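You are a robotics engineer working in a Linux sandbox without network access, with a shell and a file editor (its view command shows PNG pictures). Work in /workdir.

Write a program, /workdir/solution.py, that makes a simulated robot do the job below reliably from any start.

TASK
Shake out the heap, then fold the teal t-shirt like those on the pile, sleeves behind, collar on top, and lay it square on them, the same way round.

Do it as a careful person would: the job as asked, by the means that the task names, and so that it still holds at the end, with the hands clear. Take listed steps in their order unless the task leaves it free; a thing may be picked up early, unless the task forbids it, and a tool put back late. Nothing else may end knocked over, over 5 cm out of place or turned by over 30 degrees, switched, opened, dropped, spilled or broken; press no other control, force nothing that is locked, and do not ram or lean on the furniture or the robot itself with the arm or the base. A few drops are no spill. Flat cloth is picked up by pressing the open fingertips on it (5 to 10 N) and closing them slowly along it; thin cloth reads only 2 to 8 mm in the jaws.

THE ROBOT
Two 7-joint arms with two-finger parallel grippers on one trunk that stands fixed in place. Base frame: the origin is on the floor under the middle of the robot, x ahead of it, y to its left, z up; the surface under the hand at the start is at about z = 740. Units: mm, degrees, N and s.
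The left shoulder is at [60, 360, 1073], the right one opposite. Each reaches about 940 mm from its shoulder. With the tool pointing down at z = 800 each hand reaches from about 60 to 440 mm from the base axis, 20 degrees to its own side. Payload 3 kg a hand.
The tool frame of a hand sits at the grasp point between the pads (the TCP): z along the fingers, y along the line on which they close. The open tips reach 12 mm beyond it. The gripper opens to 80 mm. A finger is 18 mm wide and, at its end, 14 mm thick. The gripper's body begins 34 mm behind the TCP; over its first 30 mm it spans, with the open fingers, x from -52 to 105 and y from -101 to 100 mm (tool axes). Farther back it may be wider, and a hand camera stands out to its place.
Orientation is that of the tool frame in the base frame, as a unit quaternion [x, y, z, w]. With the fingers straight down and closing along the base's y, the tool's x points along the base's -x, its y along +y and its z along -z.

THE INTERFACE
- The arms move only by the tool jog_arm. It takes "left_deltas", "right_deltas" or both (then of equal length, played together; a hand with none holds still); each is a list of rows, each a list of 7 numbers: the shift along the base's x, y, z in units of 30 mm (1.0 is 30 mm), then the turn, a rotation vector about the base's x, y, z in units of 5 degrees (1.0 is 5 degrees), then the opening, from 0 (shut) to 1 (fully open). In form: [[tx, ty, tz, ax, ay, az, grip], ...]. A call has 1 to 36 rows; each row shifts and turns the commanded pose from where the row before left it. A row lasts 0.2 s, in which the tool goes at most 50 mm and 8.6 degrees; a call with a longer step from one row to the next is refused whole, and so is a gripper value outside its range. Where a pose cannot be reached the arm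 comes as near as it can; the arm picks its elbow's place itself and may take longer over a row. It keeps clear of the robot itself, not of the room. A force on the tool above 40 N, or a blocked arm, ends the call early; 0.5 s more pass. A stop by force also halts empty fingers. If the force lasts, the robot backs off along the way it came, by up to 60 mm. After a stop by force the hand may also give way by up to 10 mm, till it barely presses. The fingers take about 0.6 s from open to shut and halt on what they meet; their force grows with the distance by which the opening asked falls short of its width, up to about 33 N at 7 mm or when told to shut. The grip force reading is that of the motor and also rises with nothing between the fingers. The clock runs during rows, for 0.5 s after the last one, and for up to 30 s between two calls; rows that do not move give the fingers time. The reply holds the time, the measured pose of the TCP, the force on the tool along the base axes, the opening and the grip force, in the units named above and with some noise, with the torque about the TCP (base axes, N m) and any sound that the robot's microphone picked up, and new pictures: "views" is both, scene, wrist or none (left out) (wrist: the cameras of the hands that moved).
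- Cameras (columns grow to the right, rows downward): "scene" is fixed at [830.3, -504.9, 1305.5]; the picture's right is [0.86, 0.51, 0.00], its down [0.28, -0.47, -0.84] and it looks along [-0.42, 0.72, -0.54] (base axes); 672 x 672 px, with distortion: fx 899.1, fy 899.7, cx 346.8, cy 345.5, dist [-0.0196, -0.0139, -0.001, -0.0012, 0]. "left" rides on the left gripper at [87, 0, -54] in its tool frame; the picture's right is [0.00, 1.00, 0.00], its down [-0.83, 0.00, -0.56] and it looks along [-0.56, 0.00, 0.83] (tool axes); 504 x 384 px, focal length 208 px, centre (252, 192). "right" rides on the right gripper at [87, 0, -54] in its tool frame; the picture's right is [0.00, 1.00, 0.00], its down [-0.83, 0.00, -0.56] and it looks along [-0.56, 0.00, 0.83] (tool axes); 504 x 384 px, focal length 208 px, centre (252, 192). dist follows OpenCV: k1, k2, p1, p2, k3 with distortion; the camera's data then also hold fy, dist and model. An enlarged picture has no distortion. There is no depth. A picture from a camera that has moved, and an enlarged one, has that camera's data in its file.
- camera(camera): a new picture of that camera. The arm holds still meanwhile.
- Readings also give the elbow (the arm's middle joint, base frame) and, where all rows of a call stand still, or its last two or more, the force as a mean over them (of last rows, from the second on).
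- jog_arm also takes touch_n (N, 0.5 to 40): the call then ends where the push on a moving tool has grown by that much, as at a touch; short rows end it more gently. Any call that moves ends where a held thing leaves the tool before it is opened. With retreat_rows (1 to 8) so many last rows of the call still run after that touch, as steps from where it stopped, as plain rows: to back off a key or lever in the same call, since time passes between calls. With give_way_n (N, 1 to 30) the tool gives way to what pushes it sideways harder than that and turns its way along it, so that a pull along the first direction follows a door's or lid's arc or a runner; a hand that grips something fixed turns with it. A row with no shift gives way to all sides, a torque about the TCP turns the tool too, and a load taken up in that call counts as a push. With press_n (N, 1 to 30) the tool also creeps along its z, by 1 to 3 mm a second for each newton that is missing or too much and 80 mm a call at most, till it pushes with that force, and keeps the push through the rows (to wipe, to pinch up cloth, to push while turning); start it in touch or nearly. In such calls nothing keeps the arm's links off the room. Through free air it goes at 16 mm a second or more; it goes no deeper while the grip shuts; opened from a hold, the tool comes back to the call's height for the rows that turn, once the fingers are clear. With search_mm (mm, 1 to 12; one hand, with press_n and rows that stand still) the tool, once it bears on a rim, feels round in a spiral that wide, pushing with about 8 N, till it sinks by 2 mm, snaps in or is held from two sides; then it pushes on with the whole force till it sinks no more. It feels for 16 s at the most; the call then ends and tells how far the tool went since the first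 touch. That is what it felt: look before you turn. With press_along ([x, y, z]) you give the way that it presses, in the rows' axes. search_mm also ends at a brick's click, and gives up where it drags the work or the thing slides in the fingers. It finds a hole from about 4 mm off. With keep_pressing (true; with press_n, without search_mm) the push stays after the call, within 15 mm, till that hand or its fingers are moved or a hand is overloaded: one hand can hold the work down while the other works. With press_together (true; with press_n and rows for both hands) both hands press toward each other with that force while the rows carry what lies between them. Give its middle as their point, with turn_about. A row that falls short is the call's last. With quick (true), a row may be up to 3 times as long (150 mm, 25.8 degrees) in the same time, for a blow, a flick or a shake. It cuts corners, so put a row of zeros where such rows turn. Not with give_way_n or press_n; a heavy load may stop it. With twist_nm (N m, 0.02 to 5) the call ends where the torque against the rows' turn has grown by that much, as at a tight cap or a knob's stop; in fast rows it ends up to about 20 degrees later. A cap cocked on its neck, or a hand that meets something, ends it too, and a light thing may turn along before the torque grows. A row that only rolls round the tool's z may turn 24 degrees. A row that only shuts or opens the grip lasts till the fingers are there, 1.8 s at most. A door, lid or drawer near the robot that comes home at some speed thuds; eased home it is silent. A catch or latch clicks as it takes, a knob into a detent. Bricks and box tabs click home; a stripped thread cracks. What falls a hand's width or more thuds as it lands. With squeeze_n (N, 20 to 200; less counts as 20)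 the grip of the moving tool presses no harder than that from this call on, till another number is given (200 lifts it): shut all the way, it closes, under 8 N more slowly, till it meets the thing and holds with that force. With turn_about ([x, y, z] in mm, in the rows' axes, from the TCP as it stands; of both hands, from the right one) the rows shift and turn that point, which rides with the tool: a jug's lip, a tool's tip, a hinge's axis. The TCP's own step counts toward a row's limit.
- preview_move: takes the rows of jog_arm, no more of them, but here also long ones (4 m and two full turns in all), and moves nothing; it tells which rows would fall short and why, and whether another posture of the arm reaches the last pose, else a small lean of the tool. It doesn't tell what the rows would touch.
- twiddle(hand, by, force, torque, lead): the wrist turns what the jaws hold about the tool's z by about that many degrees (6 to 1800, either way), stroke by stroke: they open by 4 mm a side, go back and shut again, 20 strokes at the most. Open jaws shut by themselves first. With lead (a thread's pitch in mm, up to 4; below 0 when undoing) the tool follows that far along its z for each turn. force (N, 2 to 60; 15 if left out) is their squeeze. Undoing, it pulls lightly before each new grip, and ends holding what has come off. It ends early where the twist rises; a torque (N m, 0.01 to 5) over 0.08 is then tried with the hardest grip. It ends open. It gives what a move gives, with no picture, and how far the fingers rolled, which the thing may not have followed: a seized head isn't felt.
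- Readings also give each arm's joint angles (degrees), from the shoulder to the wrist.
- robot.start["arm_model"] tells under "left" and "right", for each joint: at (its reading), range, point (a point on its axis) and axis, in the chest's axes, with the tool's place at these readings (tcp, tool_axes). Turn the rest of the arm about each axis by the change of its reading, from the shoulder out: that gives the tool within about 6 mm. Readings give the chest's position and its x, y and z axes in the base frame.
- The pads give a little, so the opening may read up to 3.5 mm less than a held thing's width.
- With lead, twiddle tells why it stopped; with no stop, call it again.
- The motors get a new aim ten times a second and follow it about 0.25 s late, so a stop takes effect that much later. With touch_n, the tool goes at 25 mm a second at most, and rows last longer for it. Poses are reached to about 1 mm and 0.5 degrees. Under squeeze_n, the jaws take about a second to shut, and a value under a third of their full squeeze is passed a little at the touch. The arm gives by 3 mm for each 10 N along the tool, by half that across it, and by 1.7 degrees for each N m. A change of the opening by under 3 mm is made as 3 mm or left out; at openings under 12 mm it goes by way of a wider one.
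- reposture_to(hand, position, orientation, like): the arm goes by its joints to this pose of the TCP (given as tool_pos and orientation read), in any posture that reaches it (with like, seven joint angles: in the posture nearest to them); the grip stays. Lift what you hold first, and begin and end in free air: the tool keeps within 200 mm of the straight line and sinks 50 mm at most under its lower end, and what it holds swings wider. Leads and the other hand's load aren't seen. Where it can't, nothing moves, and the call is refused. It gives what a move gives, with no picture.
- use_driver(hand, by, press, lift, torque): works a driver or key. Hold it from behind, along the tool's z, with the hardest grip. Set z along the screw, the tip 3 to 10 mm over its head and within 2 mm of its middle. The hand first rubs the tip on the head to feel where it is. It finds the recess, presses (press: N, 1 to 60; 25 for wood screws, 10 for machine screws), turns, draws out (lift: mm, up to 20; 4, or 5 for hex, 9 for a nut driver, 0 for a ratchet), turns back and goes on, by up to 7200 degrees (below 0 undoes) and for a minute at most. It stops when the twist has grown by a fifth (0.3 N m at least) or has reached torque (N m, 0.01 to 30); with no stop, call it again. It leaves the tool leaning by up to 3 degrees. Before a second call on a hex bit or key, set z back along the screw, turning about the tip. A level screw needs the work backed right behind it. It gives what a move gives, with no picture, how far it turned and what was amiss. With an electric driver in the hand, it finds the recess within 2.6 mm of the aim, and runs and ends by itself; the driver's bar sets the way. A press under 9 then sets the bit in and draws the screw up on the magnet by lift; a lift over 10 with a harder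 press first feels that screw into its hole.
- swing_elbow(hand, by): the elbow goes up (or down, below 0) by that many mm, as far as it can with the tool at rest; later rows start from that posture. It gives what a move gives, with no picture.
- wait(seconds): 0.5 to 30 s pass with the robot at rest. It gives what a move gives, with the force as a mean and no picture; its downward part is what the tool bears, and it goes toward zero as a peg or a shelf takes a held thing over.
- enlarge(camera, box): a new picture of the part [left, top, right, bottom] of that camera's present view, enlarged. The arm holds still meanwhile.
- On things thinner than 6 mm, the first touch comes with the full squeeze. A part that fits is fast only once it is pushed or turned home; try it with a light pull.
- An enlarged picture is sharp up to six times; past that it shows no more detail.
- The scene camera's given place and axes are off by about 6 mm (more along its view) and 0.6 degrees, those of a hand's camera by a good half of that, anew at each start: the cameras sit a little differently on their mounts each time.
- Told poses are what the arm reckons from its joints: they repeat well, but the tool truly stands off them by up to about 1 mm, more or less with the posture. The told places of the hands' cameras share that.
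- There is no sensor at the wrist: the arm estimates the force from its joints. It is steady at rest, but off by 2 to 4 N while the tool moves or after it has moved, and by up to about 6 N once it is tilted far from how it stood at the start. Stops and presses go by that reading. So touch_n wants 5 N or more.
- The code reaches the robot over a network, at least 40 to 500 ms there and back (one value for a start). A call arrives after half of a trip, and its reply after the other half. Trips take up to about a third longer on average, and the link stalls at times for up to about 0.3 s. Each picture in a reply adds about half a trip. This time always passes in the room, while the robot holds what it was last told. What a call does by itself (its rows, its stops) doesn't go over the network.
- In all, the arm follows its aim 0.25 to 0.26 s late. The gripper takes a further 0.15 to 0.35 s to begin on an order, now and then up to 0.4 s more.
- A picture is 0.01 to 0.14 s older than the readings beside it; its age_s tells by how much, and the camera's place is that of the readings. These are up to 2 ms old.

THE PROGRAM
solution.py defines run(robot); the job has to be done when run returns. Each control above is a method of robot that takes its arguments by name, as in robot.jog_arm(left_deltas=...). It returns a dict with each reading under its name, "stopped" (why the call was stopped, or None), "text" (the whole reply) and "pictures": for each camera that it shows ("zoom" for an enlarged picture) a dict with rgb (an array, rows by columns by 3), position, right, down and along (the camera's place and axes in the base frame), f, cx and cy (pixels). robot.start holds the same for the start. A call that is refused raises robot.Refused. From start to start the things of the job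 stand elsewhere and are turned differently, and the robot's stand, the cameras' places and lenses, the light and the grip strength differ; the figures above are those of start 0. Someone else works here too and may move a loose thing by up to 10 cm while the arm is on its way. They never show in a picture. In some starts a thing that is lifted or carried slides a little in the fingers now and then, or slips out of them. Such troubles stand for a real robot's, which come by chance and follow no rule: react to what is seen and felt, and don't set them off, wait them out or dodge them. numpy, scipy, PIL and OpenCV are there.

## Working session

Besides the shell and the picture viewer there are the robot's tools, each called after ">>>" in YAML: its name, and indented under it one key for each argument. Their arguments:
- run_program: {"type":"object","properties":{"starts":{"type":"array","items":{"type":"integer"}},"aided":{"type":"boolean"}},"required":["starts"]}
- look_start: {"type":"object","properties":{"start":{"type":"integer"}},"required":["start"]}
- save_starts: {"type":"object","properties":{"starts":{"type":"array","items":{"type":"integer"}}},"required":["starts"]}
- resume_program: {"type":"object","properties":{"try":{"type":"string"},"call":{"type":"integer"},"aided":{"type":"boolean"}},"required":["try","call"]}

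Start 0 reads:
time: 0.0
left_tool_pos: [519.2, 228.9, 1054.3]
left_orientation: [0.0, 1.0, 0.0, 0.0]
left_ft_force: [0.0, 0.0, 0.0]
left_ft_torque: [0.0, 0.0, 0.0]
left_grip_width: 80.2
left_grip_force: 0.0
left_joint angles: [10.1, -10.9, 5.7, 133.5, 1.3, 57.4, 15.0]
left_elbow: [79.0, 348.1, 1399.0]
right_tool_pos: [536.9, -195.3, 1075.5]
right_orientation: [0.0, 1.0, 0.0, 0.0]
right_ft_force: [0.0, 0.0, 0.0]
right_ft_torque: [0.0, 0.0, 0.0]
right_grip_width: 80.2
right_grip_force: 0.0
right_joint angles: [12.8, -7.5, 6.1, 126.4, 0.9, 61.0, 18.4]
right_elbow: [96.9, -343.1, 1397.1]
chest position: [-0.1, -0.1, 1072.9]
chest axes: [[1.0, 0.0, 0.0], [0.0, 1.0, 0.0], [0.0, 0.0, 1.0]]
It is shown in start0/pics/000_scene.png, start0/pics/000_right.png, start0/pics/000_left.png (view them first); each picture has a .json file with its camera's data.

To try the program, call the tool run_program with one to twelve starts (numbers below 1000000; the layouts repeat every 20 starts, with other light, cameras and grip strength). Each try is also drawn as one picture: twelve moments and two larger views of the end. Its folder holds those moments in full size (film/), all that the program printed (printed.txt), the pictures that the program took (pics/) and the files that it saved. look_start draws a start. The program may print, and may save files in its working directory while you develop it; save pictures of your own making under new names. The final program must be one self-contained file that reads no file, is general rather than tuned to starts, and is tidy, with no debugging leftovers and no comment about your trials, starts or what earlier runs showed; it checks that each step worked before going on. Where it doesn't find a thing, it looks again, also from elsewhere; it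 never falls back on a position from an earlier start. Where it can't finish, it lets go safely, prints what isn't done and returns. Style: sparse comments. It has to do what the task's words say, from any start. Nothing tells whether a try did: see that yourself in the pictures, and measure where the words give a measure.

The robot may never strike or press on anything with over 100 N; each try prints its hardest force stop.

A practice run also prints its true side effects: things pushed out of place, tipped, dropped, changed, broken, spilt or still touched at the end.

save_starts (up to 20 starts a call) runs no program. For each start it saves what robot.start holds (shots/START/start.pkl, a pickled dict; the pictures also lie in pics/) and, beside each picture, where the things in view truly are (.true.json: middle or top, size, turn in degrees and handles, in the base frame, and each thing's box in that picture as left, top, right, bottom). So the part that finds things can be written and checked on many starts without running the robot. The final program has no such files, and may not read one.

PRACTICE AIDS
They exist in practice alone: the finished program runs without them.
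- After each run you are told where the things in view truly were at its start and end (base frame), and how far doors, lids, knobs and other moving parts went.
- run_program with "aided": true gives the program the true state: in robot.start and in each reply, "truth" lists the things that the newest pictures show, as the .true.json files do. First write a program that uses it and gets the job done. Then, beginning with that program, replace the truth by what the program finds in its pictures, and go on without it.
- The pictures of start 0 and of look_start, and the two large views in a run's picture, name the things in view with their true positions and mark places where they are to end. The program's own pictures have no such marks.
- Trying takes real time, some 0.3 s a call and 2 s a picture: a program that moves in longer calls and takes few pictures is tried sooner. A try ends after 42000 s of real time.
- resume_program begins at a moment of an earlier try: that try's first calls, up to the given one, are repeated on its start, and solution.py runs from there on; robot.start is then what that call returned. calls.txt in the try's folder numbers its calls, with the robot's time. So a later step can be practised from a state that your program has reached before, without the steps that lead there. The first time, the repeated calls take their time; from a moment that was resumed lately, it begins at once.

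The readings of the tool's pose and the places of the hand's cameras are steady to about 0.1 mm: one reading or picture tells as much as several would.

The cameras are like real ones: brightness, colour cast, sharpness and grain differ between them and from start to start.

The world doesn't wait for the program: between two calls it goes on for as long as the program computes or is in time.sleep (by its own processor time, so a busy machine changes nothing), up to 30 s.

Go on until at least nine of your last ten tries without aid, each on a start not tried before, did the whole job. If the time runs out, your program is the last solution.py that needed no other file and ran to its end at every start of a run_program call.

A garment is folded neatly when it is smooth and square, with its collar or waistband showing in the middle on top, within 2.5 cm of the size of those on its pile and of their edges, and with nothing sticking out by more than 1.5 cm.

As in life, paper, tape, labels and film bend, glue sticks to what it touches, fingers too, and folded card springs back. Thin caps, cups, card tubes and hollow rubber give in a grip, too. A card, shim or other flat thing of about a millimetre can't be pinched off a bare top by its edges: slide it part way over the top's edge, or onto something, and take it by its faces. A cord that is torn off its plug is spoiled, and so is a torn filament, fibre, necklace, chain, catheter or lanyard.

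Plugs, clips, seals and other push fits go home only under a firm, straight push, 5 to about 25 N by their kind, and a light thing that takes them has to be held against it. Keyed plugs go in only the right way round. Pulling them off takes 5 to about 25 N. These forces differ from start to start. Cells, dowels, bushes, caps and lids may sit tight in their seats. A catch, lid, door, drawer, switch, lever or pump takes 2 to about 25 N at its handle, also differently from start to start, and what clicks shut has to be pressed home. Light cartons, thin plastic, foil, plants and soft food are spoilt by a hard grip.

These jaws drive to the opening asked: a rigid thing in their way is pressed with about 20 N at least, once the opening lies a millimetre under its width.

```bash
cd /workdir; ls -laR . | head -50; cat start0/pics/*.json; nproc; free -g; python3 -c "import sys, numpy, scipy, cv2, PIL; print(sys.version, numpy.__version__, scipy.__version__, cv2.__version__, PIL.__version__)"
```

```text
.:
total 16
drwxr-xr-x  4 agent agent 4096 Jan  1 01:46 .
drwxr-xr-x 22 root  root  4096 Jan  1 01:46 ..
drwxr-xr-x  2 agent agent 4096 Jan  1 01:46 pics
drwxr-xr-x  3 agent agent 4096 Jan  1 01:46 start0

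./pics:
total 8
drwxr-xr-x 2 agent agent 4096 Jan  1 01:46 .
drwxr-xr-x 4 agent agent 4096 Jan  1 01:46 ..

./start0:
total 12
drwxr-xr-x 3 agent agent 4096 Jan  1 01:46 .
drwxr-xr-x 4 agent agent 4096 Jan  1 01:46 ..
drwxr-xr-x 2 agent agent 4096 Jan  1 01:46 pics

./start0/pics:
total 1028
drwxr-xr-x 2 agent agent   4096 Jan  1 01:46 .
drwxr-xr-x 3 agent agent   4096 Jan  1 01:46 ..
-rw-r--r-- 1 agent agent    190 Jan  1  1970 000_left.json
-rw-r--r-- 1 agent agent 262817 Jan  1  1970 000_left.png
-rw-r--r-- 1 agent agent    196 Jan  1  1970 000_right.json
-rw-r--r-- 1 agent agent 240869 Jan  1  1970 000_right.png
-rw-r--r-- 1 agent agent    276 Jan  1  1970 000_scene.json
-rw-r--r-- 1 agent agent 520998 Jan  1  1970 000_scene.png
{"position": [431.9, 227.8, 1107.6], "right": [-0.0008, 1.0, -0.0006], "down": [0.8277, 0.001, 0.5612], "along": [0.5612, 0.0, -0.8277], "f": 207.5, "cx": 252.0, "cy": 192.0, "age_s": 0.038}{"position": [449.6, -194.6, 1129.0], "right": [-0.0004, 1.0, -0.0008], "down": [0.8277, 0.0008, 0.5612], "along": [0.5612, -0.0004, -0.8277], "f": 207.5, "cx": 252.0, "cy": 192.0, "age_s": 0.043}{"position": [830.3, -504.9, 1305.5], "right": [0.8621, 0.5067, 0.0], "down": [0.2761, -0.4698, -0.8385], "along": [-0.4248, 0.7229, -0.5449], "f": 899.1, "cx": 346.8, "cy": 345.5, "fy": 899.7, "dist": [-0.0196, -0.0139, -0.001, -0.0012, 0], "model": "radial", "age_s": 0.086}2
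               total        used        free      shared  buff/cache   available
Mem:               3           0           3           0           0           3
Swap:              0           0           0
3.13.15 (main, Aug  5 2026, 12:25:43) [GCC 15.3.0] 2.3.5 1.16.1 4.12.0 12.3.0
```

View /workdir/start0/pics/000_scene.png

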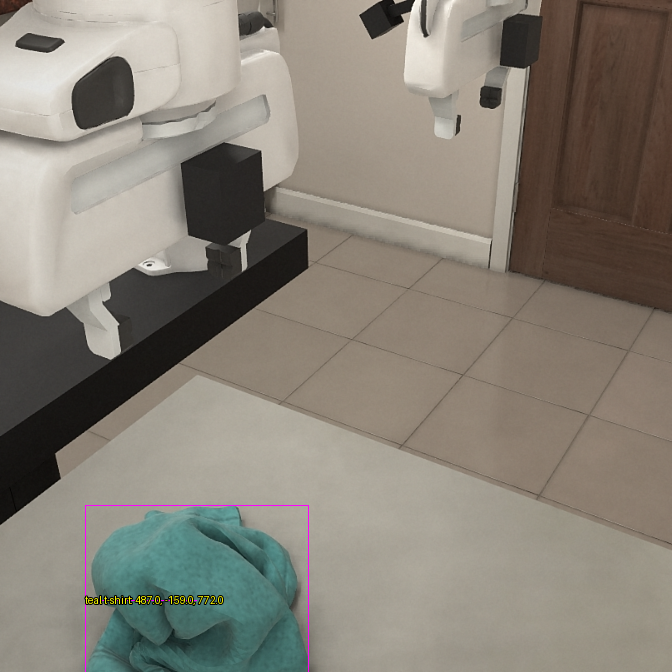

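View /workdir/start0/pics/000_right.png

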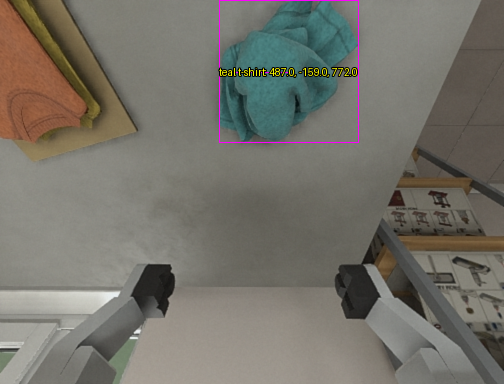

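View /workdir/start0/pics/000_left.png

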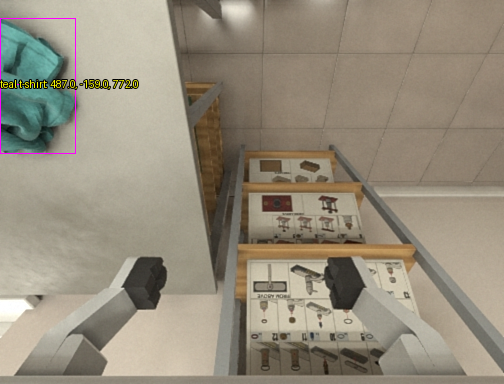

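>>> save_starts:
  starts: [0,1,2,3,4,5,6,7,8,9,10,11,12,13,14,15,16,17,18,19]

```text
shots/0: start.pkl, pics/000_scene.true.json, pics/000_right.true.json, pics/000_left.true.json
shots/1: start.pkl, pics/000_scene.true.json, pics/000_right.true.json, pics/000_left.true.json
shots/2: start.pkl, pics/000_scene.true.json, pics/000_right.true.json, pics/000_left.true.json
shots/3: start.pkl, pics/000_scene.true.json, pics/000_right.true.json, pics/000_left.true.json
shots/4: start.pkl, pics/000_scene.true.json, pics/000_right.true.json, pics/000_left.true.json
shots/5: start.pkl, pics/000_scene.true.json, pics/000_right.true.json, pics/000_left.true.json
shots/6: start.pkl, pics/000_scene.true.json, pics/000_right.true.json, pics/000_left.true.json
shots/7: start.pkl, pics/000_scene.true.json, pics/000_right.true.json, pics/000_left.true.json
shots/8: start.pkl, pics/000_scene.true.json, pics/000_right.true.json, pics/000_left.true.json
shots/9: start.pkl, pics/000_scene.true.json, pics/000_right.true.json, pics/000_left.true.json
shots/10: start.pkl, pics/000_scene.true.json, pics/000_right.true.json, pics/000_left.true.json
shots/11: start.pkl, pics/000_scene.true.json, pics/000_right.true.json, pics/000_left.true.json
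shots/12: start.pkl, pics/000_scene.true.json, pics/000_right.true.json, pics/000_left.true.json
shots/13: start.pkl, pics/000_scene.true.json, pics/000_right.true.json, pics/000_left.true.json
shots/14: start.pkl, pics/000_scene.true.json, pics/000_right.true.json, pics/000_left.true.json
shots/15: start.pkl, pics/000_scene.true.json, pics/000_right.true.json, pics/000_left.true.json
shots/16: start.pkl, pics/000_scene.true.json, pics/000_right.true.json, pics/000_left.true.json
shots/17: start.pkl, pics/000_scene.true.json, pics/000_right.true.json, pics/000_left.true.json
shots/18: start.pkl, pics/000_scene.true.json, pics/000_right.true.json, pics/000_left.true.json
shots/19: start.pkl, pics/000_scene.true.json, pics/000_right.true.json, pics/000_left.true.json
```

>>> look_start:
  start: 1

```text
time: 0.0
left_tool_pos: [619.0, 268.8, 1057.3]
left_orientation: [0.0, 1.0, 0.0, 0.0]
left_ft_force: [0.0, 0.0, 0.0]
left_ft_torque: [0.0, 0.0, 0.0]
left_grip_width: 80.0
left_grip_force: 0.0
left_joint angles: [6.4, 4.0, 3.0, 115.6, -0.2, 60.4, 9.5]
left_elbow: [163.0, 344.0, 1383.2]
right_tool_pos: [497.9, -183.7, 1075.3]
right_orientation: [-0.001, 1.0, -0.001, 0.0]
right_ft_force: [0.0, 0.0, 0.0]
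right_ft_torque: [0.0, 0.0, 0.0]
right_grip_width: 80.0
right_grip_force: 0.0
right_joint angles: [14.2, -13.1, 7.3, 132.5, 1.8, 60.6, 20.3]
right_elbow: [65.2, -348.2, 1399.1]
chest position: [0.1, 0.3, 1073.0]
chest axes: [[1.0, 0.0004, 0.0], [-0.0004, 1.0, 0.0], [0.0, 0.0, 1.0]]
pictures: runs/002_start1/pics/000_scene.png, runs/002_start1/pics/000_right.png, runs/002_start1/pics/000_left.png
```

```bash
cd /workdir; for i in 0 1 2; do for c in scene right left; do cat shots/$i/pics/000_$c.true.json; echo; done; done; python3 -c "
import pickle,pprint
s=pickle.load(open('shots/0/start.pkl','rb'))
for k,v in s.items():
    if k=='pictures':
        for c,p in v.items(): print(c,{a:(b if a!='rgb' else b.shape) for a,b in p.items()})
    else: print(k, v)
"
python3 -c "
import cv2,numpy as np,pickle
for part in range(2):
  rows=[]
  for r in range(5):
    row=[]
    for c in range(2):
        i=part*10+r*2+c
        s=pickle.load(open(f'shots/{i}/start.pkl','rb'))
        p=s['pictures']
        ims=[cv2.resize(p['scene']['rgb'],(256,256),interpolation=cv2.INTER_AREA),cv2.resize(p['right']['rgb'],(336,256),interpolation=cv2.INTER_AREA),cv2.resize(p['left']['rgb'],(336,256),interpolation=cv2.INTER_AREA)]
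        im=np.hstack(ims)[:,:,::-1].copy()
        cv2.putText(im,str(i),(5,25),0,0.9,(0,0,255),2)
        row.append(im)
    rows.append(np.hstack(row))
  cv2.imwrite(f'pics/all{part}.png',np.vstack(rows))
"
```

```text
{"time_s": 0.0, "things": [{"name": "teal t-shirt", "centre": [487.0, -159.0, 772.0], "corners": [[388.0, -115.0, 742.0], [558.0, -259.0, 744.0], [588.0, -210.0, 744.0], [439.0, -42.0, 748.0]], "top_z": 851.0, "own_corners": [[566.0, -155.0, 741.0], [494.0, -163.0, 741.0], [438.0, -61.0, 741.0], [542.0, -236.0, 741.0]], "lies_open": 0.2, "neck": [403.0, -137.0, 745.0], "box": [85, 505, 308, 694]}]}
{"time_s": 0.0, "things": [{"name": "teal t-shirt", "centre": [487.0, -159.0, 772.0], "corners": [[388.0, -115.0, 742.0], [558.0, -259.0, 744.0], [588.0, -210.0, 744.0], [439.0, -42.0, 748.0]], "top_z": 851.0, "own_corners": [[566.0, -155.0, 741.0], [494.0, -163.0, 741.0], [438.0, -61.0, 741.0], [542.0, -236.0, 741.0]], "lies_open": 0.2, "neck": [403.0, -137.0, 745.0], "box": [219, 0, 358, 142]}]}
{"time_s": 0.0, "things": [{"name": "teal t-shirt", "centre": [487.0, -159.0, 772.0], "corners": [[388.0, -115.0, 742.0], [558.0, -259.0, 744.0], [588.0, -210.0, 744.0], [439.0, -42.0, 748.0]], "top_z": 851.0, "own_corners": [[566.0, -155.0, 741.0], [494.0, -163.0, 741.0], [438.0, -61.0, 741.0], [542.0, -236.0, 741.0]], "lies_open": 0.2, "neck": [403.0, -137.0, 745.0], "box": [0, 18, 75, 153]}]}
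{"time_s": 0.0, "things": [{"name": "teal t-shirt", "centre": [487.0, -159.0, 772.0], "corners": [[388.0, -115.0, 742.0], [558.0, -258.0, 744.0], [588.0, -210.0, 744.0], [439.0, -42.0, 748.0]], "top_z": 851.0, "own_corners": [[566.0, -154.0, 741.0], [494.0, -163.0, 741.0], [438.0, -61.0, 741.0], [542.0, -236.0, 741.0]], "lies_open": 0.2, "neck": [403.0, -137.0, 745.0], "box": [56, 473, 269, 694]}]}
{"time_s": 0.0, "things": [{"name": "teal t-shirt", "centre": [487.0, -159.0, 772.0], "corners": [[388.0, -115.0, 742.0], [558.0, -258.0, 744.0], [588.0, -210.0, 744.0], [439.0, -42.0, 748.0]], "top_z": 851.0, "own_corners": [[566.0, -154.0, 741.0], [494.0, -163.0, 741.0], [438.0, -61.0, 741.0], [542.0, -236.0, 741.0]], "lies_open": 0.2, "neck": [403.0, -137.0, 745.0], "box": [213, 34, 341, 160]}]}
{"time_s": 0.0, "things": [{"name": "teal t-shirt", "centre": [487.0, -159.0, 772.0], "corners": [[388.0, -115.0, 742.0], [558.0, -258.0, 744.0], [588.0, -210.0, 744.0], [439.0, -42.0, 748.0]], "top_z": 851.0, "own_corners": [[566.0, -154.0, 741.0], [494.0, -163.0, 741.0], [438.0, -61.0, 741.0], [542.0, -236.0, 741.0]], "lies_open": 0.2, "neck": [403.0, -137.0, 745.0], "box": [0, 3, 13, 52]}]}
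{"time_s": 0.0, "things": [{"name": "teal t-shirt", "centre": [493.0, -141.0, 772.0], "corners": [[392.0, -90.0, 744.0], [541.0, -258.0, 748.0], [592.0, -185.0, 742.0], [422.0, -41.0, 744.0]], "top_z": 851.0, "own_corners": [[414.0, -145.0, 741.0], [486.0, -137.0, 741.0], [542.0, -239.0, 741.0], [438.0, -64.0, 741.0]], "lies_open": 0.2, "neck": [577.0, -163.0, 745.0], "box": [164, 472, 428, 658]}, {"name": "folded orange t-shirt", "centre": [464.0, -533.0, 779.0], "size": [189.0, 229.0, 21.0], "yaw": -104.0, "tilt": 0, "foot_top_z": [769.0, 789.0]}, {"name": "folded yellow t-shirt", "centre": [471.0, -528.0, 758.0], "size": [189.0, 229.0, 21.0], "yaw": -107.0, "tilt": 0, "foot_top_z": [748.0, 769.0]}, {"name": "foam whipper leaflet", "centre": [994.0, 430.0, 1193.0], "size": [420.0, 193.0, 265.0], "yaw": -90.0, "tilt": 0, "foot_top_z": [1060.0, 1325.0], "box": [114, -4, 395, 98]}, {"name": "beige laundry board", "centre": [470.0, -530.0, 744.0], "size": [240.0, 280.0, 8.0], "yaw": -106.0, "tilt": 0, "foot_top_z": [740.0, 748.0], "box": [654, 671, 693, 693]}]}
{"time_s": 0.0, "things": [{"name": "teal t-shirt", "centre": [493.0, -141.0, 772.0], "corners": [[392.0, -90.0, 744.0], [541.0, -258.0, 748.0], [592.0, -185.0, 742.0], [422.0, -41.0, 744.0]], "top_z": 851.0, "own_corners": [[414.0, -145.0, 741.0], [486.0, -137.0, 741.0], [542.0, -239.0, 741.0], [438.0, -64.0, 741.0]], "lies_open": 0.2, "neck": [577.0, -163.0, 745.0], "box": [289, 0, 451, 93]}, {"name": "folded orange t-shirt", "centre": [464.0, -533.0, 779.0], "size": [189.0, 229.0, 21.0], "yaw": -104.0, "tilt": 0, "foot_top_z": [769.0, 789.0], "box": [17, 0, 158, 88]}, {"name": "folded yellow t-shirt", "centre": [471.0, -528.0, 758.0], "size": [189.0, 229.0, 21.0], "yaw": -107.0, "tilt": 0, "foot_top_z": [748.0, 769.0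], "box": [75, 0, 165, 91]}, {"name": "foam whipper leaflet", "centre": [994.0, 430.0, 1193.0], "size": [420.0, 193.0, 265.0], "yaw": -90.0, "tilt": 0, "foot_top_z": [1060.0, 1325.0]}, {"name": "beige laundry board", "centre": [470.0, -530.0, 744.0], "size": [240.0, 280.0, 8.0], "yaw": -106.0, "tilt": 0, "foot_top_z": [740.0, 748.0], "box": [31, 0, 193, 117]}]}
{"time_s": 0.0, "things": [{"name": "teal t-shirt", "centre": [493.0, -141.0, 772.0], "corners": [[392.0, -90.0, 744.0], [541.0, -258.0, 748.0], [592.0, -185.0, 742.0], [422.0, -41.0, 744.0]], "top_z": 851.0, "own_corners": [[414.0, -145.0, 741.0], [486.0, -137.0, 741.0], [542.0, -239.0, 741.0], [438.0, -64.0, 741.0]], "lies_open": 0.2, "neck": [577.0, -163.0, 745.0], "box": [0, 0, 44, 118]}, {"name": "folded orange t-shirt", "centre": [464.0, -533.0, 779.0], "size": [189.0, 229.0, 21.0], "yaw": -104.0, "tilt": 0, "foot_top_z": [769.0, 789.0]}, {"name": "folded yellow t-shirt", "centre": [471.0, -528.0, 758.0], "size": [189.0, 229.0, 21.0], "yaw": -107.0, "tilt": 0, "foot_top_z": [748.0, 769.0]}, {"name": "foam whipper leaflet", "centre": [994.0, 430.0, 1193.0], "size": [420.0, 193.0, 265.0], "yaw": -90.0, "tilt": 0, "foot_top_z": [1060.0, 1325.0]}, {"name": "beige laundry board", "centre": [470.0, -530.0, 744.0], "size": [240.0, 280.0, 8.0], "yaw": -106.0, "tilt": 0, "foot_top_z": [740.0, 748.0]}]}
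stopped None
text time: 0.0
left_tool_pos: [519.2, 228.9, 1054.3]
left_orientation: [0.0, 1.0, 0.0, 0.0]
left_ft_force: [0.0, 0.0, 0.0]
left_ft_torque: [0.0, 0.0, 0.0]
left_grip_width: 80.2
left_grip_force: 0.0
left_joint angles: [10.1, -10.9, 5.7, 133.5, 1.3, 57.4, 15.0]
left_elbow: [79.0, 348.1, 1399.0]
right_tool_pos: [536.9, -195.3, 1075.5]
right_orientation: [0.0, 1.0, 0.0, 0.0]
right_ft_force: [0.0, 0.0, 0.0]
right_ft_torque: [0.0, 0.0, 0.0]
right_grip_width: 80.2
right_grip_force: 0.0
right_joint angles: [12.8, -7.5, 6.1, 126.4, 0.9, 61.0, 18.4]
right_elbow: [96.9, -343.1, 1397.1]
chest position: [-0.1, -0.1, 1072.9]
chest axes: [[1.0, 0.0, 0.0], [0.0, 1.0, 0.0], [0.0, 0.0, 1.0]]
time 0.0
left_tool_pos [519.2, 228.9, 1054.3]
left_orientation [0.0, 1.0, 0.0, 0.0]
left_ft_force [0.0, 0.0, 0.0]
left_ft_torque [0.0, 0.0, 0.0]
left_grip_width 80.2
left_grip_force 0.0
left_joint angles [10.1, -10.9, 5.7, 133.5, 1.3, 57.4, 15.0]
left_elbow [79.0, 348.1, 1399.0]
right_tool_pos [536.9, -195.3, 1075.5]
right_orientation [0.0, 1.0, 0.0, 0.0]
right_ft_force [0.0, 0.0, 0.0]
right_ft_torque [0.0, 0.0, 0.0]
right_grip_width 80.2
right_grip_force 0.0
right_joint angles [12.8, -7.5, 6.1, 126.4, 0.9, 61.0, 18.4]
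right_elbow [96.9, -343.1, 1397.1]
chest position [-0.1, -0.1, 1072.9]
chest axes [[1.0, 0.0, 0.0], [0.0, 1.0, 0.0], [0.0, 0.0, 1.0]]
scene {'position': array([ 830.3, -504.9, 1305.5]), 'right': array([0.8621, 0.5067, 0.    ]), 'down': array([ 0.2761, -0.4698, -0.8385]), 'along': array([-0.4248,  0.7229, -0.5449]), 'f': 899.1, 'cx': 346.8, 'cy': 345.5, 'fy': 899.7, 'dist': array([-0.0196, -0.0139, -0.001 , -0.0012,  0.    ]), 'model': 'radial', 'age_s': 0.086, 'rgb': (672, 672, 3)}
right {'position': array([ 449.6, -194.6, 1129. ]), 'right': array([-4.e-04,  1.e+00, -8.e-04]), 'down': array([8.277e-01, 8.000e-04, 5.612e-01]), 'along': array([ 5.612e-01, -4.000e-04, -8.277e-01]), 'f': 207.5, 'cx': 252.0, 'cy': 192.0, 'age_s': 0.043, 'rgb': (384, 504, 3)}
left {'position': array([ 431.9,  227.8, 1107.6]), 'right': array([-8.e-04,  1.e+00, -6.e-04]), 'down': array([0.8277, 0.001 , 0.5612]), 'along': array([ 0.5612,  0.    , -0.8277]), 'f': 207.5, 'cx': 252.0, 'cy': 192.0, 'age_s': 0.038, 'rgb': (384, 504, 3)}
arm_model {'left': {'at': [10.05, -10.89, 5.72, 133.47, 1.28, 57.39, 14.98], 'range': [[-164.0, 164.0], [-99.0, 99.0], [-164.0, 164.0], [6.0, 174.0], [-164.0, 164.0], [-33.0, 179.0], [-209.0, 119.0]], 'point': [[60.0, 360.0, 0.0], [60.0, 360.0, 0.0], [1.2, 370.4, 310.3], [79.2, 348.3, 325.8], [434.1, 251.4, 188.3], [434.1, 251.4, 188.3], [519.1, 228.7, 81.3]], 'axis': [[0.0, 0.0, -1.0], [0.1745, 0.9847, 0.0], [0.186, -0.033, -0.982], [0.27, 0.9627, 0.0188], [-0.8136, 0.2177, 0.5391], [0.2584, 0.966, 0.0], [0.0002, 0.0, 1.0]], 'slides': [False, False, False, False, False, False, False], 'tcp': [519.0, 228.7, -18.7], 'tool_axes': [[-1.0, 0.0, 0.0002], [0.0, 1.0, 0.0], [-0.0002, 0.0, -1.0]]}, 'right': {'at': [12.78, -7.46, 6.09, 126.45, 0.89, 61.01, 18.41], 'range': [[-164.0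, 164.0], [-99.0, 99.0], [-164.0, 164.0], [6.0, 174.0], [-164.0, 164.0], [-33.0, 179.0], [-209.0, 119.0]], 'point': [[60.0, -360.0, 0.0], [60.0, -360.0, 0.0], [20.0, -369.1, 313.3], [97.4, -342.6, 324.0], [453.6, -222.8, 209.8], [453.6, -222.8, 209.8], [537.1, -195.1, 102.7]], 'axis': [[0.0, 0.0, 1.0], [-0.2211, 0.9752, 0.0], [-0.1266, -0.0287, 0.9915], [-0.3225, 0.9465, -0.0138], [0.8298, 0.2757, -0.4852], [-0.3154, 0.949, -0.0002], [-0.0005, -0.0004, -1.0]], 'slides': [False, False, False, False, False, False, False], 'tcp': [537.0, -195.2, 2.7], 'tool_axes': [[-1.0, 0.0005, 0.0005], [0.0005, 1.0, -0.0004], [-0.0005, -0.0004, -1.0]]}}
```

View /workdir/pics/all0.png

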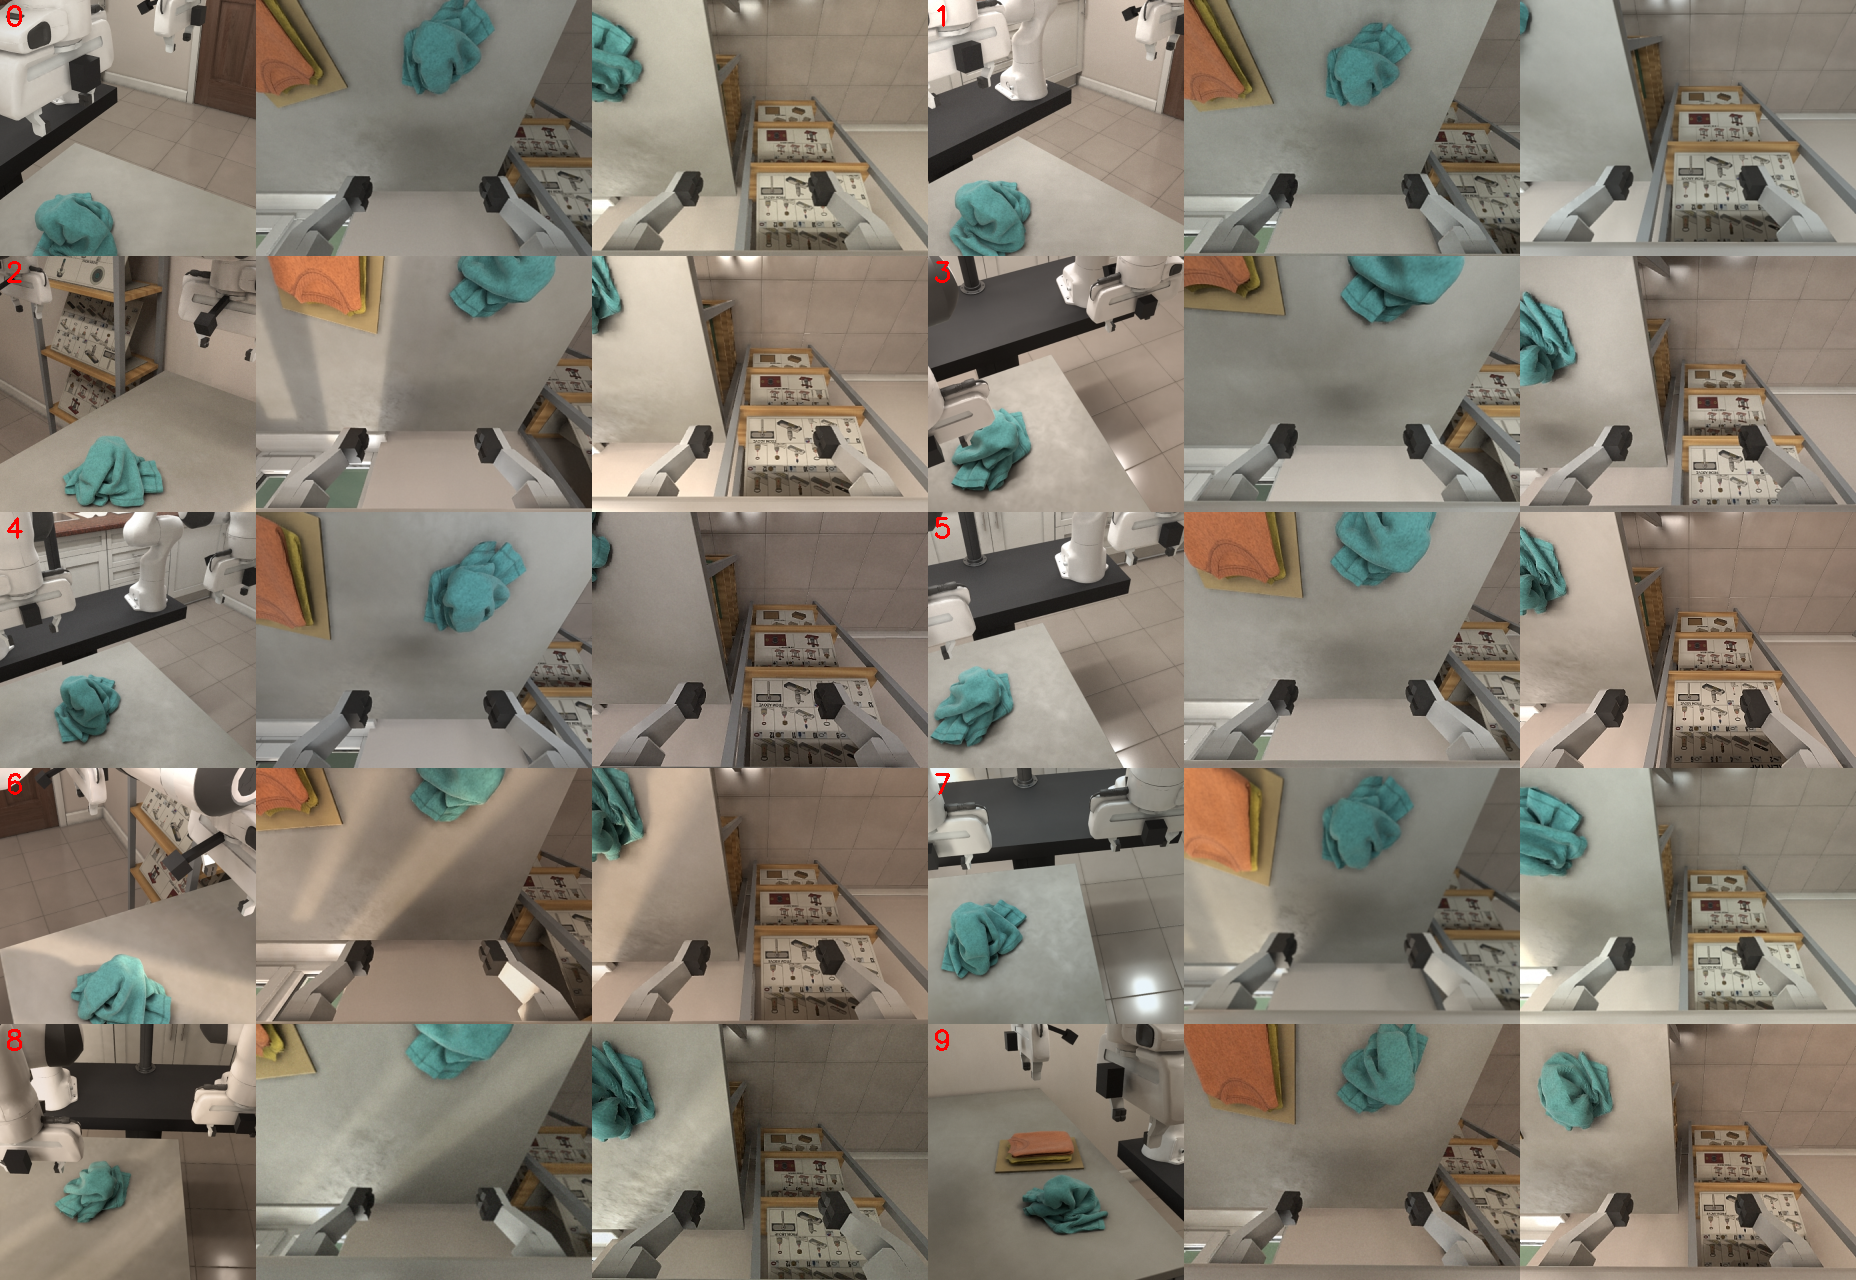

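View /workdir/pics/all1.png

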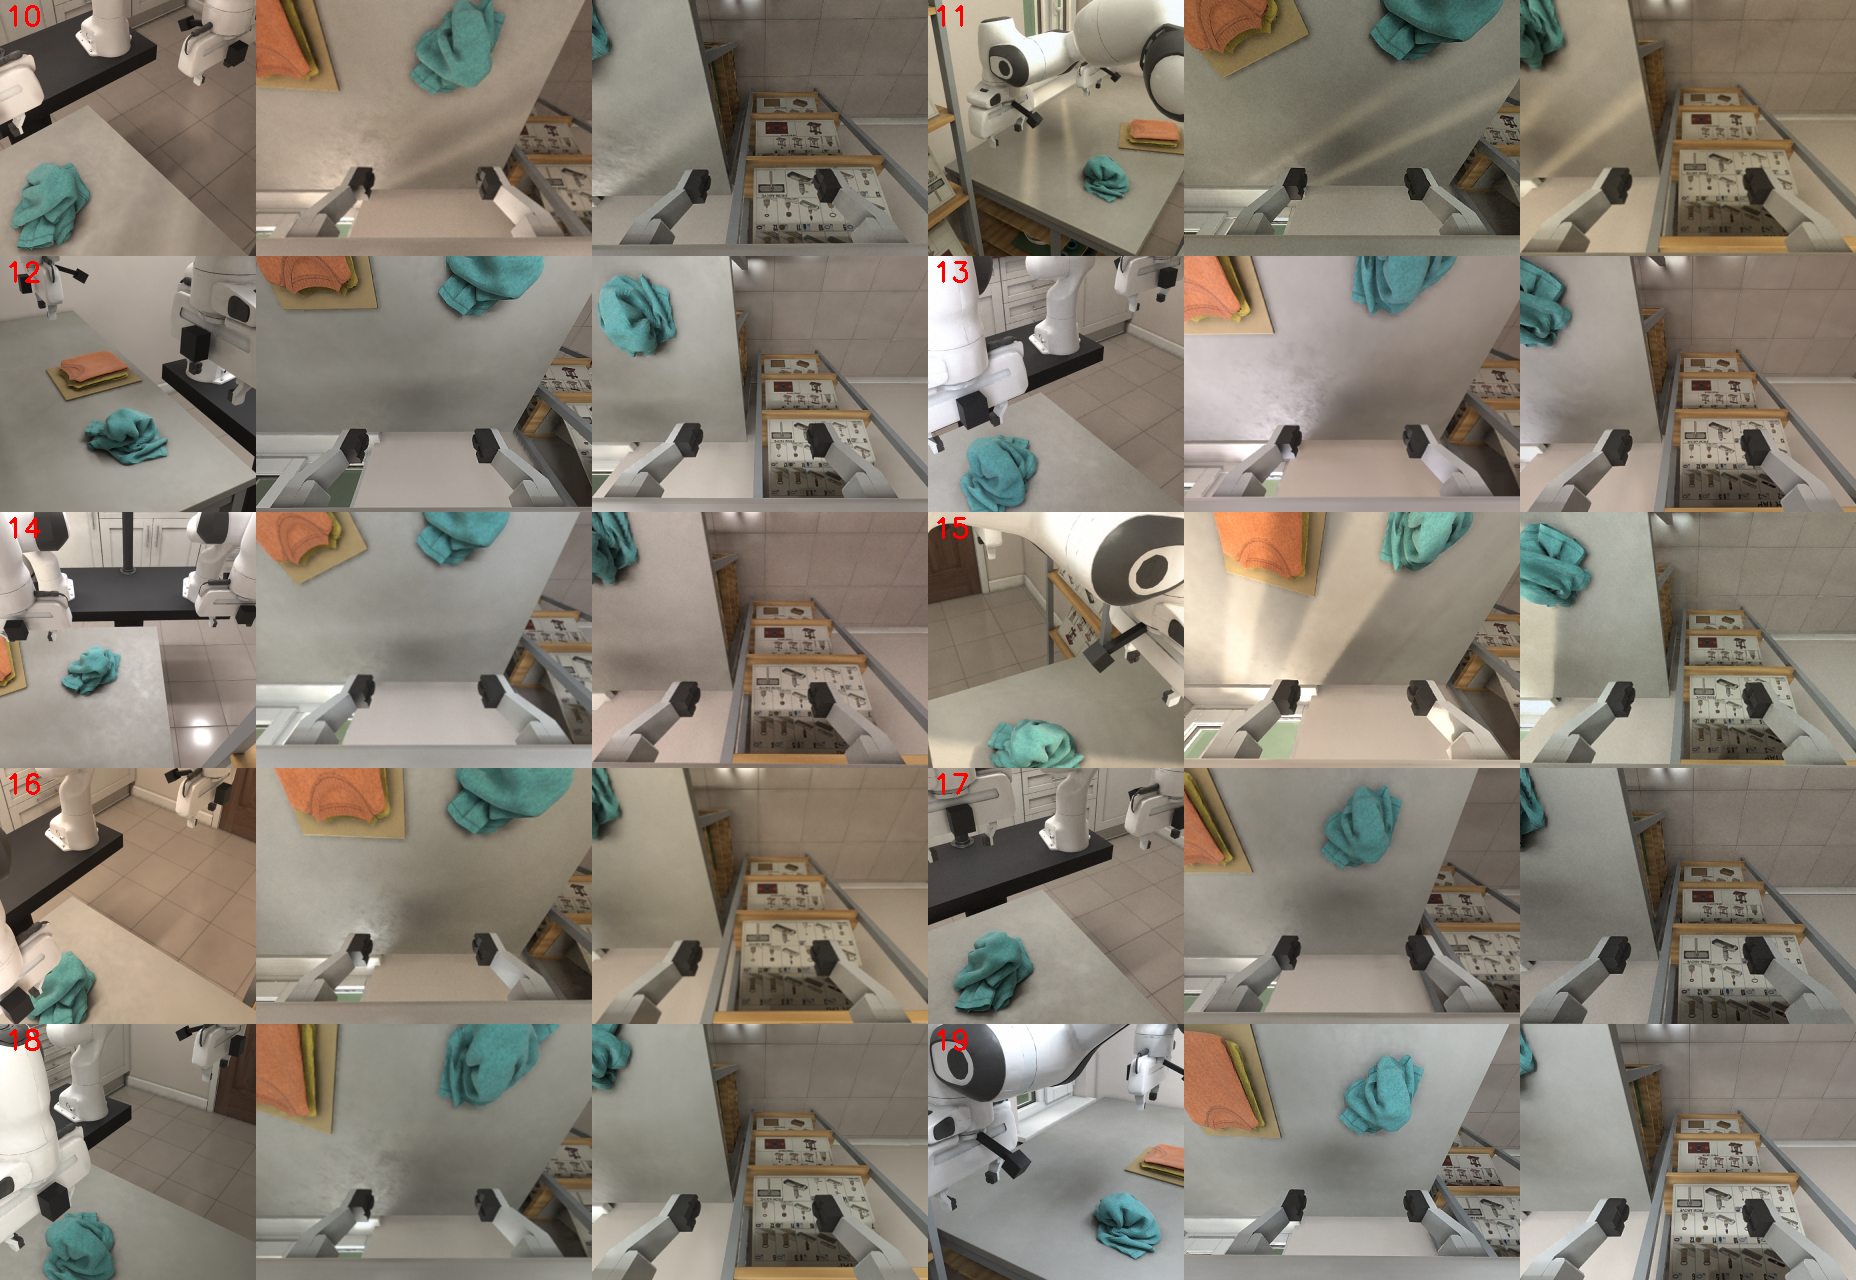

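```bash
cd /workdir; python3 -c "
import json,pickle,numpy as np
for i in range(20):
    th={}
    for c in ['scene','right','left']:
        for t in json.load(open(f'shots/{i}/pics/000_{c}.true.json'))['things']: th[t['name']]=t
    t=th['teal t-shirt']
    s=pickle.load(open(f'shots/{i}/start.pkl','rb'))
    print(i,t['centre'],t['top_z'],t['lies_open'],'neck',t['neck'],t['own_corners'])
    for n in th:
        if n!='teal t-shirt': print('     ',n,th[n]['centre'],th[n].get('size'),th[n].get('yaw'))
    print('      cam',s['pictures']['scene']['position'],s['pictures']['scene']['f'],s['pictures']['scene']['rgb'].shape, s['pictures']['right']['f'],s['pictures']['left']['f'], s['chest position'], s['chest axes'][0])
" | cut -c1-220
```

```text
0 [487.0, -159.0, 772.0] 851.0 0.2 neck [403.0, -137.0, 745.0] [[566.0, -155.0, 741.0], [494.0, -163.0, 741.0], [438.0, -61.0, 741.0], [542.0, -236.0, 741.0]]
      cam [ 830.3 -504.9 1305.5] 899.1 (672, 672, 3) 207.5 207.5 [-0.1, -0.1, 1072.9] [1.0, 0.0, 0.0]
1 [487.0, -159.0, 772.0] 851.0 0.2 neck [403.0, -137.0, 745.0] [[566.0, -154.0, 741.0], [494.0, -163.0, 741.0], [438.0, -61.0, 741.0], [542.0, -236.0, 741.0]]
      cam [ 939.3 -433.  1299.9] 858.3 (672, 672, 3) 207.5 207.5 [0.1, 0.3, 1073.0] [1.0, 0.0004, 0.0]
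2 [493.0, -141.0, 772.0] 851.0 0.2 neck [577.0, -163.0, 745.0] [[414.0, -145.0, 741.0], [486.0, -137.0, 741.0], [542.0, -239.0, 741.0], [438.0, -64.0, 741.0]]
      folded orange t-shirt [464.0, -533.0, 779.0] [189.0, 229.0, 21.0] -104.0
      folded yellow t-shirt [471.0, -528.0, 758.0] [189.0, 229.0, 21.0] -107.0
      foam whipper leaflet [994.0, 430.0, 1193.0] [420.0, 193.0, 265.0] -90.0
      beige laundry board [470.0, -530.0, 744.0] [240.0, 280.0, 8.0] -106.0
      cam [  83.8 -544.8 1323.7] 850.6 (672, 672, 3) 207.5 207.5 [-0.0, 0.1, 1073.0] [1.0, 0.0004, 0.0]
3 [493.0, -141.0, 772.0] 851.0 0.2 neck [577.0, -163.0, 745.0] [[414.0, -145.0, 741.0], [486.0, -137.0, 741.0], [542.0, -239.0, 741.0], [438.0, -64.0, 741.0]]
      folded orange t-shirt [427.0, -494.0, 779.0] [189.0, 229.0, 21.0] -93.0
      folded yellow t-shirt [433.0, -488.0, 758.0] [189.0, 229.0, 21.0] -95.0
      beige laundry board [432.0, -490.0, 744.0] [240.0, 280.0, 8.0] -94.0
      cam [ 932.4 -170.9 1495.7] 899.1 (672, 672, 3) 207.5 207.5 [-0.1, -0.1, 1073.2] [1.0, 0.0004, 0.0]
4 [487.0, -159.0, 772.0] 851.0 0.2 neck [403.0, -137.0, 745.0] [[566.0, -154.0, 741.0], [494.0, -163.0, 741.0], [438.0, -61.0, 741.0], [542.0, -236.0, 741.0]]
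      folded orange t-shirt [446.0, -605.0, 779.0] [189.0, 229.0, 21.0] -105.0
      folded yellow t-shirt [453.0, -601.0, 758.0] [189.0, 229.0, 21.0] -108.0
      cam [1022.6 -333.  1355.2] 735.5 (672, 672, 3) 207.5 207.5 [0.1, -0.0, 1073.0] [1.0, 0.0004, 0.0]
5 [493.0, -141.0, 772.0] 851.0 0.2 neck [577.0, -163.0, 745.0] [[414.0, -145.0, 741.0], [486.0, -137.0, 741.0], [542.0, -239.0, 741.0], [438.0, -64.0, 741.0]]
      folded orange t-shirt [468.0, -445.0, 779.0] [189.0, 229.0, 21.0] -95.0
      folded yellow t-shirt [474.0, -440.0, 758.0] [189.0, 229.0, 21.0] -97.0
      beige laundry board [473.0, -441.0, 744.0] [240.0, 280.0, 8.0] -96.0
      cam [1016.8 -133.2 1465.4] 899.1 (672, 672, 3) 207.5 207.5 [0.0, -0.1, 1072.9] [1.0, 0.0004, 0.0]
6 [493.0, -141.0, 772.0] 851.0 0.2 neck [577.0, -163.0, 745.0] [[414.0, -145.0, 741.0], [486.0, -137.0, 741.0], [542.0, -239.0, 741.0], [438.0, -64.0, 741.0]]
      cam [ 358.6 -515.4 1435.8] 899.1 (672, 672, 3) 207.5 207.5 [-0.0, 0.0, 1073.0] [1.0, 0.0004, 0.0]
7 [487.0, -159.0, 772.0] 851.0 0.2 neck [403.0, -137.0, 745.0] [[566.0, -155.0, 741.0], [494.0, -163.0, 741.0], [438.0, -61.0, 741.0], [542.0, -236.0, 741.0]]
      folded orange t-shirt [463.0, -486.0, 779.0] [189.0, 229.0, 21.0] -113.0
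      folded yellow t-shirt [471.0, -482.0, 758.0] [189.0, 229.0, 21.0] -116.0
      beige laundry board [470.0, -484.0, 744.0] [240.0, 280.0, 8.0] -114.0
      cam [ 939.6  -17.8 1508.8] 899.1 (672, 672, 3) 207.5 207.5 [-0.0, 0.0, 1072.9] [1.0, 0.0, 0.0]
8 [493.0, -141.0, 772.0] 851.0 0.2 neck [577.0, -163.0, 745.0] [[414.0, -145.0, 741.0], [486.0, -137.0, 741.0], [542.0, -239.0, 741.0], [438.0, -64.0, 741.0]]
      cam [ 973.   -16.7 1488.6] 776.3 (672, 672, 3) 207.5 207.5 [0.1, 0.0, 1072.9] [1.0, 0.0004, 0.0]
9 [493.0, -141.0, 772.0] 851.0 0.2 neck [577.0, -163.0, 745.0] [[414.0, -145.0, 741.0], [486.0, -137.0, 741.0], [542.0, -239.0, 741.0], [438.0, -64.0, 741.0]]
      folded orange t-shirt [467.0, -484.0, 779.0] [189.0, 229.0, 21.0] -101.0
      folded yellow t-shirt [473.0, -479.0, 758.0] [189.0, 229.0, 21.0] -104.0
      beige laundry board [473.0, -481.0, 744.0] [240.0, 280.0, 8.0] -103.0
      cam [ 724.   553.3 1278.7] 899.1 (672, 672, 3) 207.5 207.5 [0.0, 0.1, 1072.9] [1.0, 0.0, 0.0]
10 [493.0, -141.0, 772.0] 851.0 0.2 neck [577.0, -163.0, 745.0] [[414.0, -145.0, 741.0], [486.0, -137.0, 741.0], [542.0, -239.0, 741.0], [438.0, -64.0, 741.0]]
      cam [ 933.6 -256.1 1467.5] 899.1 (672, 672, 3) 207.5 207.5 [0.0, -0.0, 1073.0] [1.0, 0.0, 0.0]
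11 [493.0, -141.0, 772.0] 851.0 0.2 neck [577.0, -163.0, 745.0] [[414.0, -145.0, 741.0], [486.0, -137.0, 741.0], [542.0, -239.0, 741.0], [438.0, -64.0, 741.0]]
      folded orange t-shirt [454.0, -549.0, 779.0] [189.0, 229.0, 21.0] -67.0
      folded yellow t-shirt [457.0, -541.0, 758.0] [189.0, 229.0, 21.0] -70.0
      beige laundry board [457.0, -543.0, 744.0] [240.0, 280.0, 8.0] -69.0
      foam whipper leaflet [994.0, 430.0, 1193.0] [420.0, 193.0, 265.0] -90.0
      cam [  66.3  802.  1530.9] 899.1 (672, 672, 3) 207.5 207.5 [-0.1, -0.1, 1073.1] [1.0, 0.0, 0.0]
12 [493.0, -141.0, 772.0] 851.0 0.2 neck [577.0, -163.0, 745.0] [[414.0, -145.0, 741.0], [486.0, -137.0, 741.0], [542.0, -239.0, 741.0], [438.0, -64.0, 741.0]]
      folded orange t-shirt [434.0, -533.0, 779.0] [189.0, 229.0, 21.0] -88.0
      folded yellow t-shirt [439.0, -527.0, 758.0] [189.0, 229.0, 21.0] -90.0
      cam [ 806.7  508.7 1339. ] 899.1 (672, 672, 3) 207.5 207.5 [0.1, 0.0, 1073.0] [1.0, 0.0004, 0.0]
13 [487.0, -159.0, 772.0] 851.0 0.2 neck [403.0, -137.0, 745.0] [[566.0, -154.0, 741.0], [494.0, -163.0, 741.0], [438.0, -61.0, 741.0], [542.0, -236.0, 741.0]]
      folded orange t-shirt [487.0, -576.0, 779.0] [189.0, 229.0, 21.0] -89.0
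      folded yellow t-shirt [492.0, -570.0, 758.0] [189.0, 229.0, 21.0] -91.0
      cam [1010.2 -373.3 1377.1] 899.1 (672, 672, 3) 207.5 207.5 [-0.1, -0.0, 1073.0] [1.0, 0.0004, 0.0]
14 [493.0, -141.0, 772.0] 851.0 0.2 neck [577.0, -163.0, 745.0] [[414.0, -145.0, 741.0], [486.0, -137.0, 741.0], [542.0, -239.0, 741.0], [438.0, -64.0, 741.0]]
      foam whipper leaflet [994.0, 430.0, 1193.0] [420.0, 193.0, 265.0] -90.0
      cam [1011.5  -16.3 1526.8] 648.5 (672, 672, 3) 207.5 207.5 [0.1, 0.0, 1072.8] [1.0, 0.0004, 0.0]
15 [487.0, -159.0, 772.0] 851.0 0.2 neck [403.0, -137.0, 745.0] [[566.0, -154.0, 741.0], [494.0, -163.0, 741.0], [438.0, -61.0, 741.0], [542.0, -236.0, 741.0]]
      folded orange t-shirt [485.0, -522.0, 779.0] [189.0, 229.0, 21.0] -105.0
      folded yellow t-shirt [492.0, -517.0, 758.0] [189.0, 229.0, 21.0] -108.0
      beige laundry board [491.0, -519.0, 744.0] [240.0, 280.0, 8.0] -106.0
      cam [ 341.8 -600.7 1454. ] 899.1 (672, 672, 3) 207.5 207.5 [0.0, 0.0, 1073.1] [1.0, 0.0004, 0.0]
16 [493.0, -141.0, 772.0] 851.0 0.2 neck [577.0, -163.0, 745.0] [[414.0, -145.0, 741.0], [486.0, -137.0, 741.0], [542.0, -239.0, 741.0], [438.0, -64.0, 741.0]]
      folded orange t-shirt [454.0, -467.0, 779.0] [189.0, 229.0, 21.0] -91.0
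      folded yellow t-shirt [460.0, -461.0, 758.0] [189.0, 229.0, 21.0] -94.0
      beige laundry board [459.0, -462.0, 744.0] [240.0, 280.0, 8.0] -92.0
      cam [ 921.2 -382.2 1514.3] 899.1 (672, 672, 3) 207.5 207.5 [-0.2, 0.1, 1073.1] [1.0, 0.0004, 0.0]
17 [493.0, -141.0, 772.0] 851.0 0.2 neck [577.0, -163.0, 745.0] [[414.0, -145.0, 741.0], [486.0, -137.0, 741.0], [542.0, -239.0, 741.0], [438.0, -64.0, 741.0]]
      cam [1001.6 -272.  1374.8] 851.1 (672, 672, 3) 207.5 207.5 [0.1, -0.0, 1072.9] [1.0, 0.0004, 0.0]
18 [487.0, -159.0, 772.0] 851.0 0.2 neck [403.0, -137.0, 745.0] [[566.0, -154.0, 741.0], [494.0, -163.0, 741.0], [438.0, -61.0, 741.0], [542.0, -236.0, 741.0]]
      folded orange t-shirt [483.0, -612.0, 779.0] [189.0, 229.0, 21.0] -112.0
      folded yellow t-shirt [491.0, -608.0, 758.0] [189.0, 229.0, 21.0] -115.0
      beige laundry board [490.0, -610.0, 744.0] [240.0, 280.0, 8.0] -113.0
      cam [ 886.2 -495.4 1423.9] 899.1 (672, 672, 3) 207.5 207.5 [0.1, 0.2, 1073.1] [1.0, 0.0004, 0.0]
19 [493.0, -141.0, 772.0] 851.0 0.2 neck [577.0, -163.0, 745.0] [[414.0, -145.0, 741.0], [486.0, -137.0, 741.0], [542.0, -239.0, 741.0], [438.0, -64.0, 741.0]]
      cam [ 251.1  584.1 1319.9] 899.1 (672, 672, 3) 207.5 207.5 [-0.1, -0.1, 1073.0] [1.0, 0.0004, 0.0]
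```

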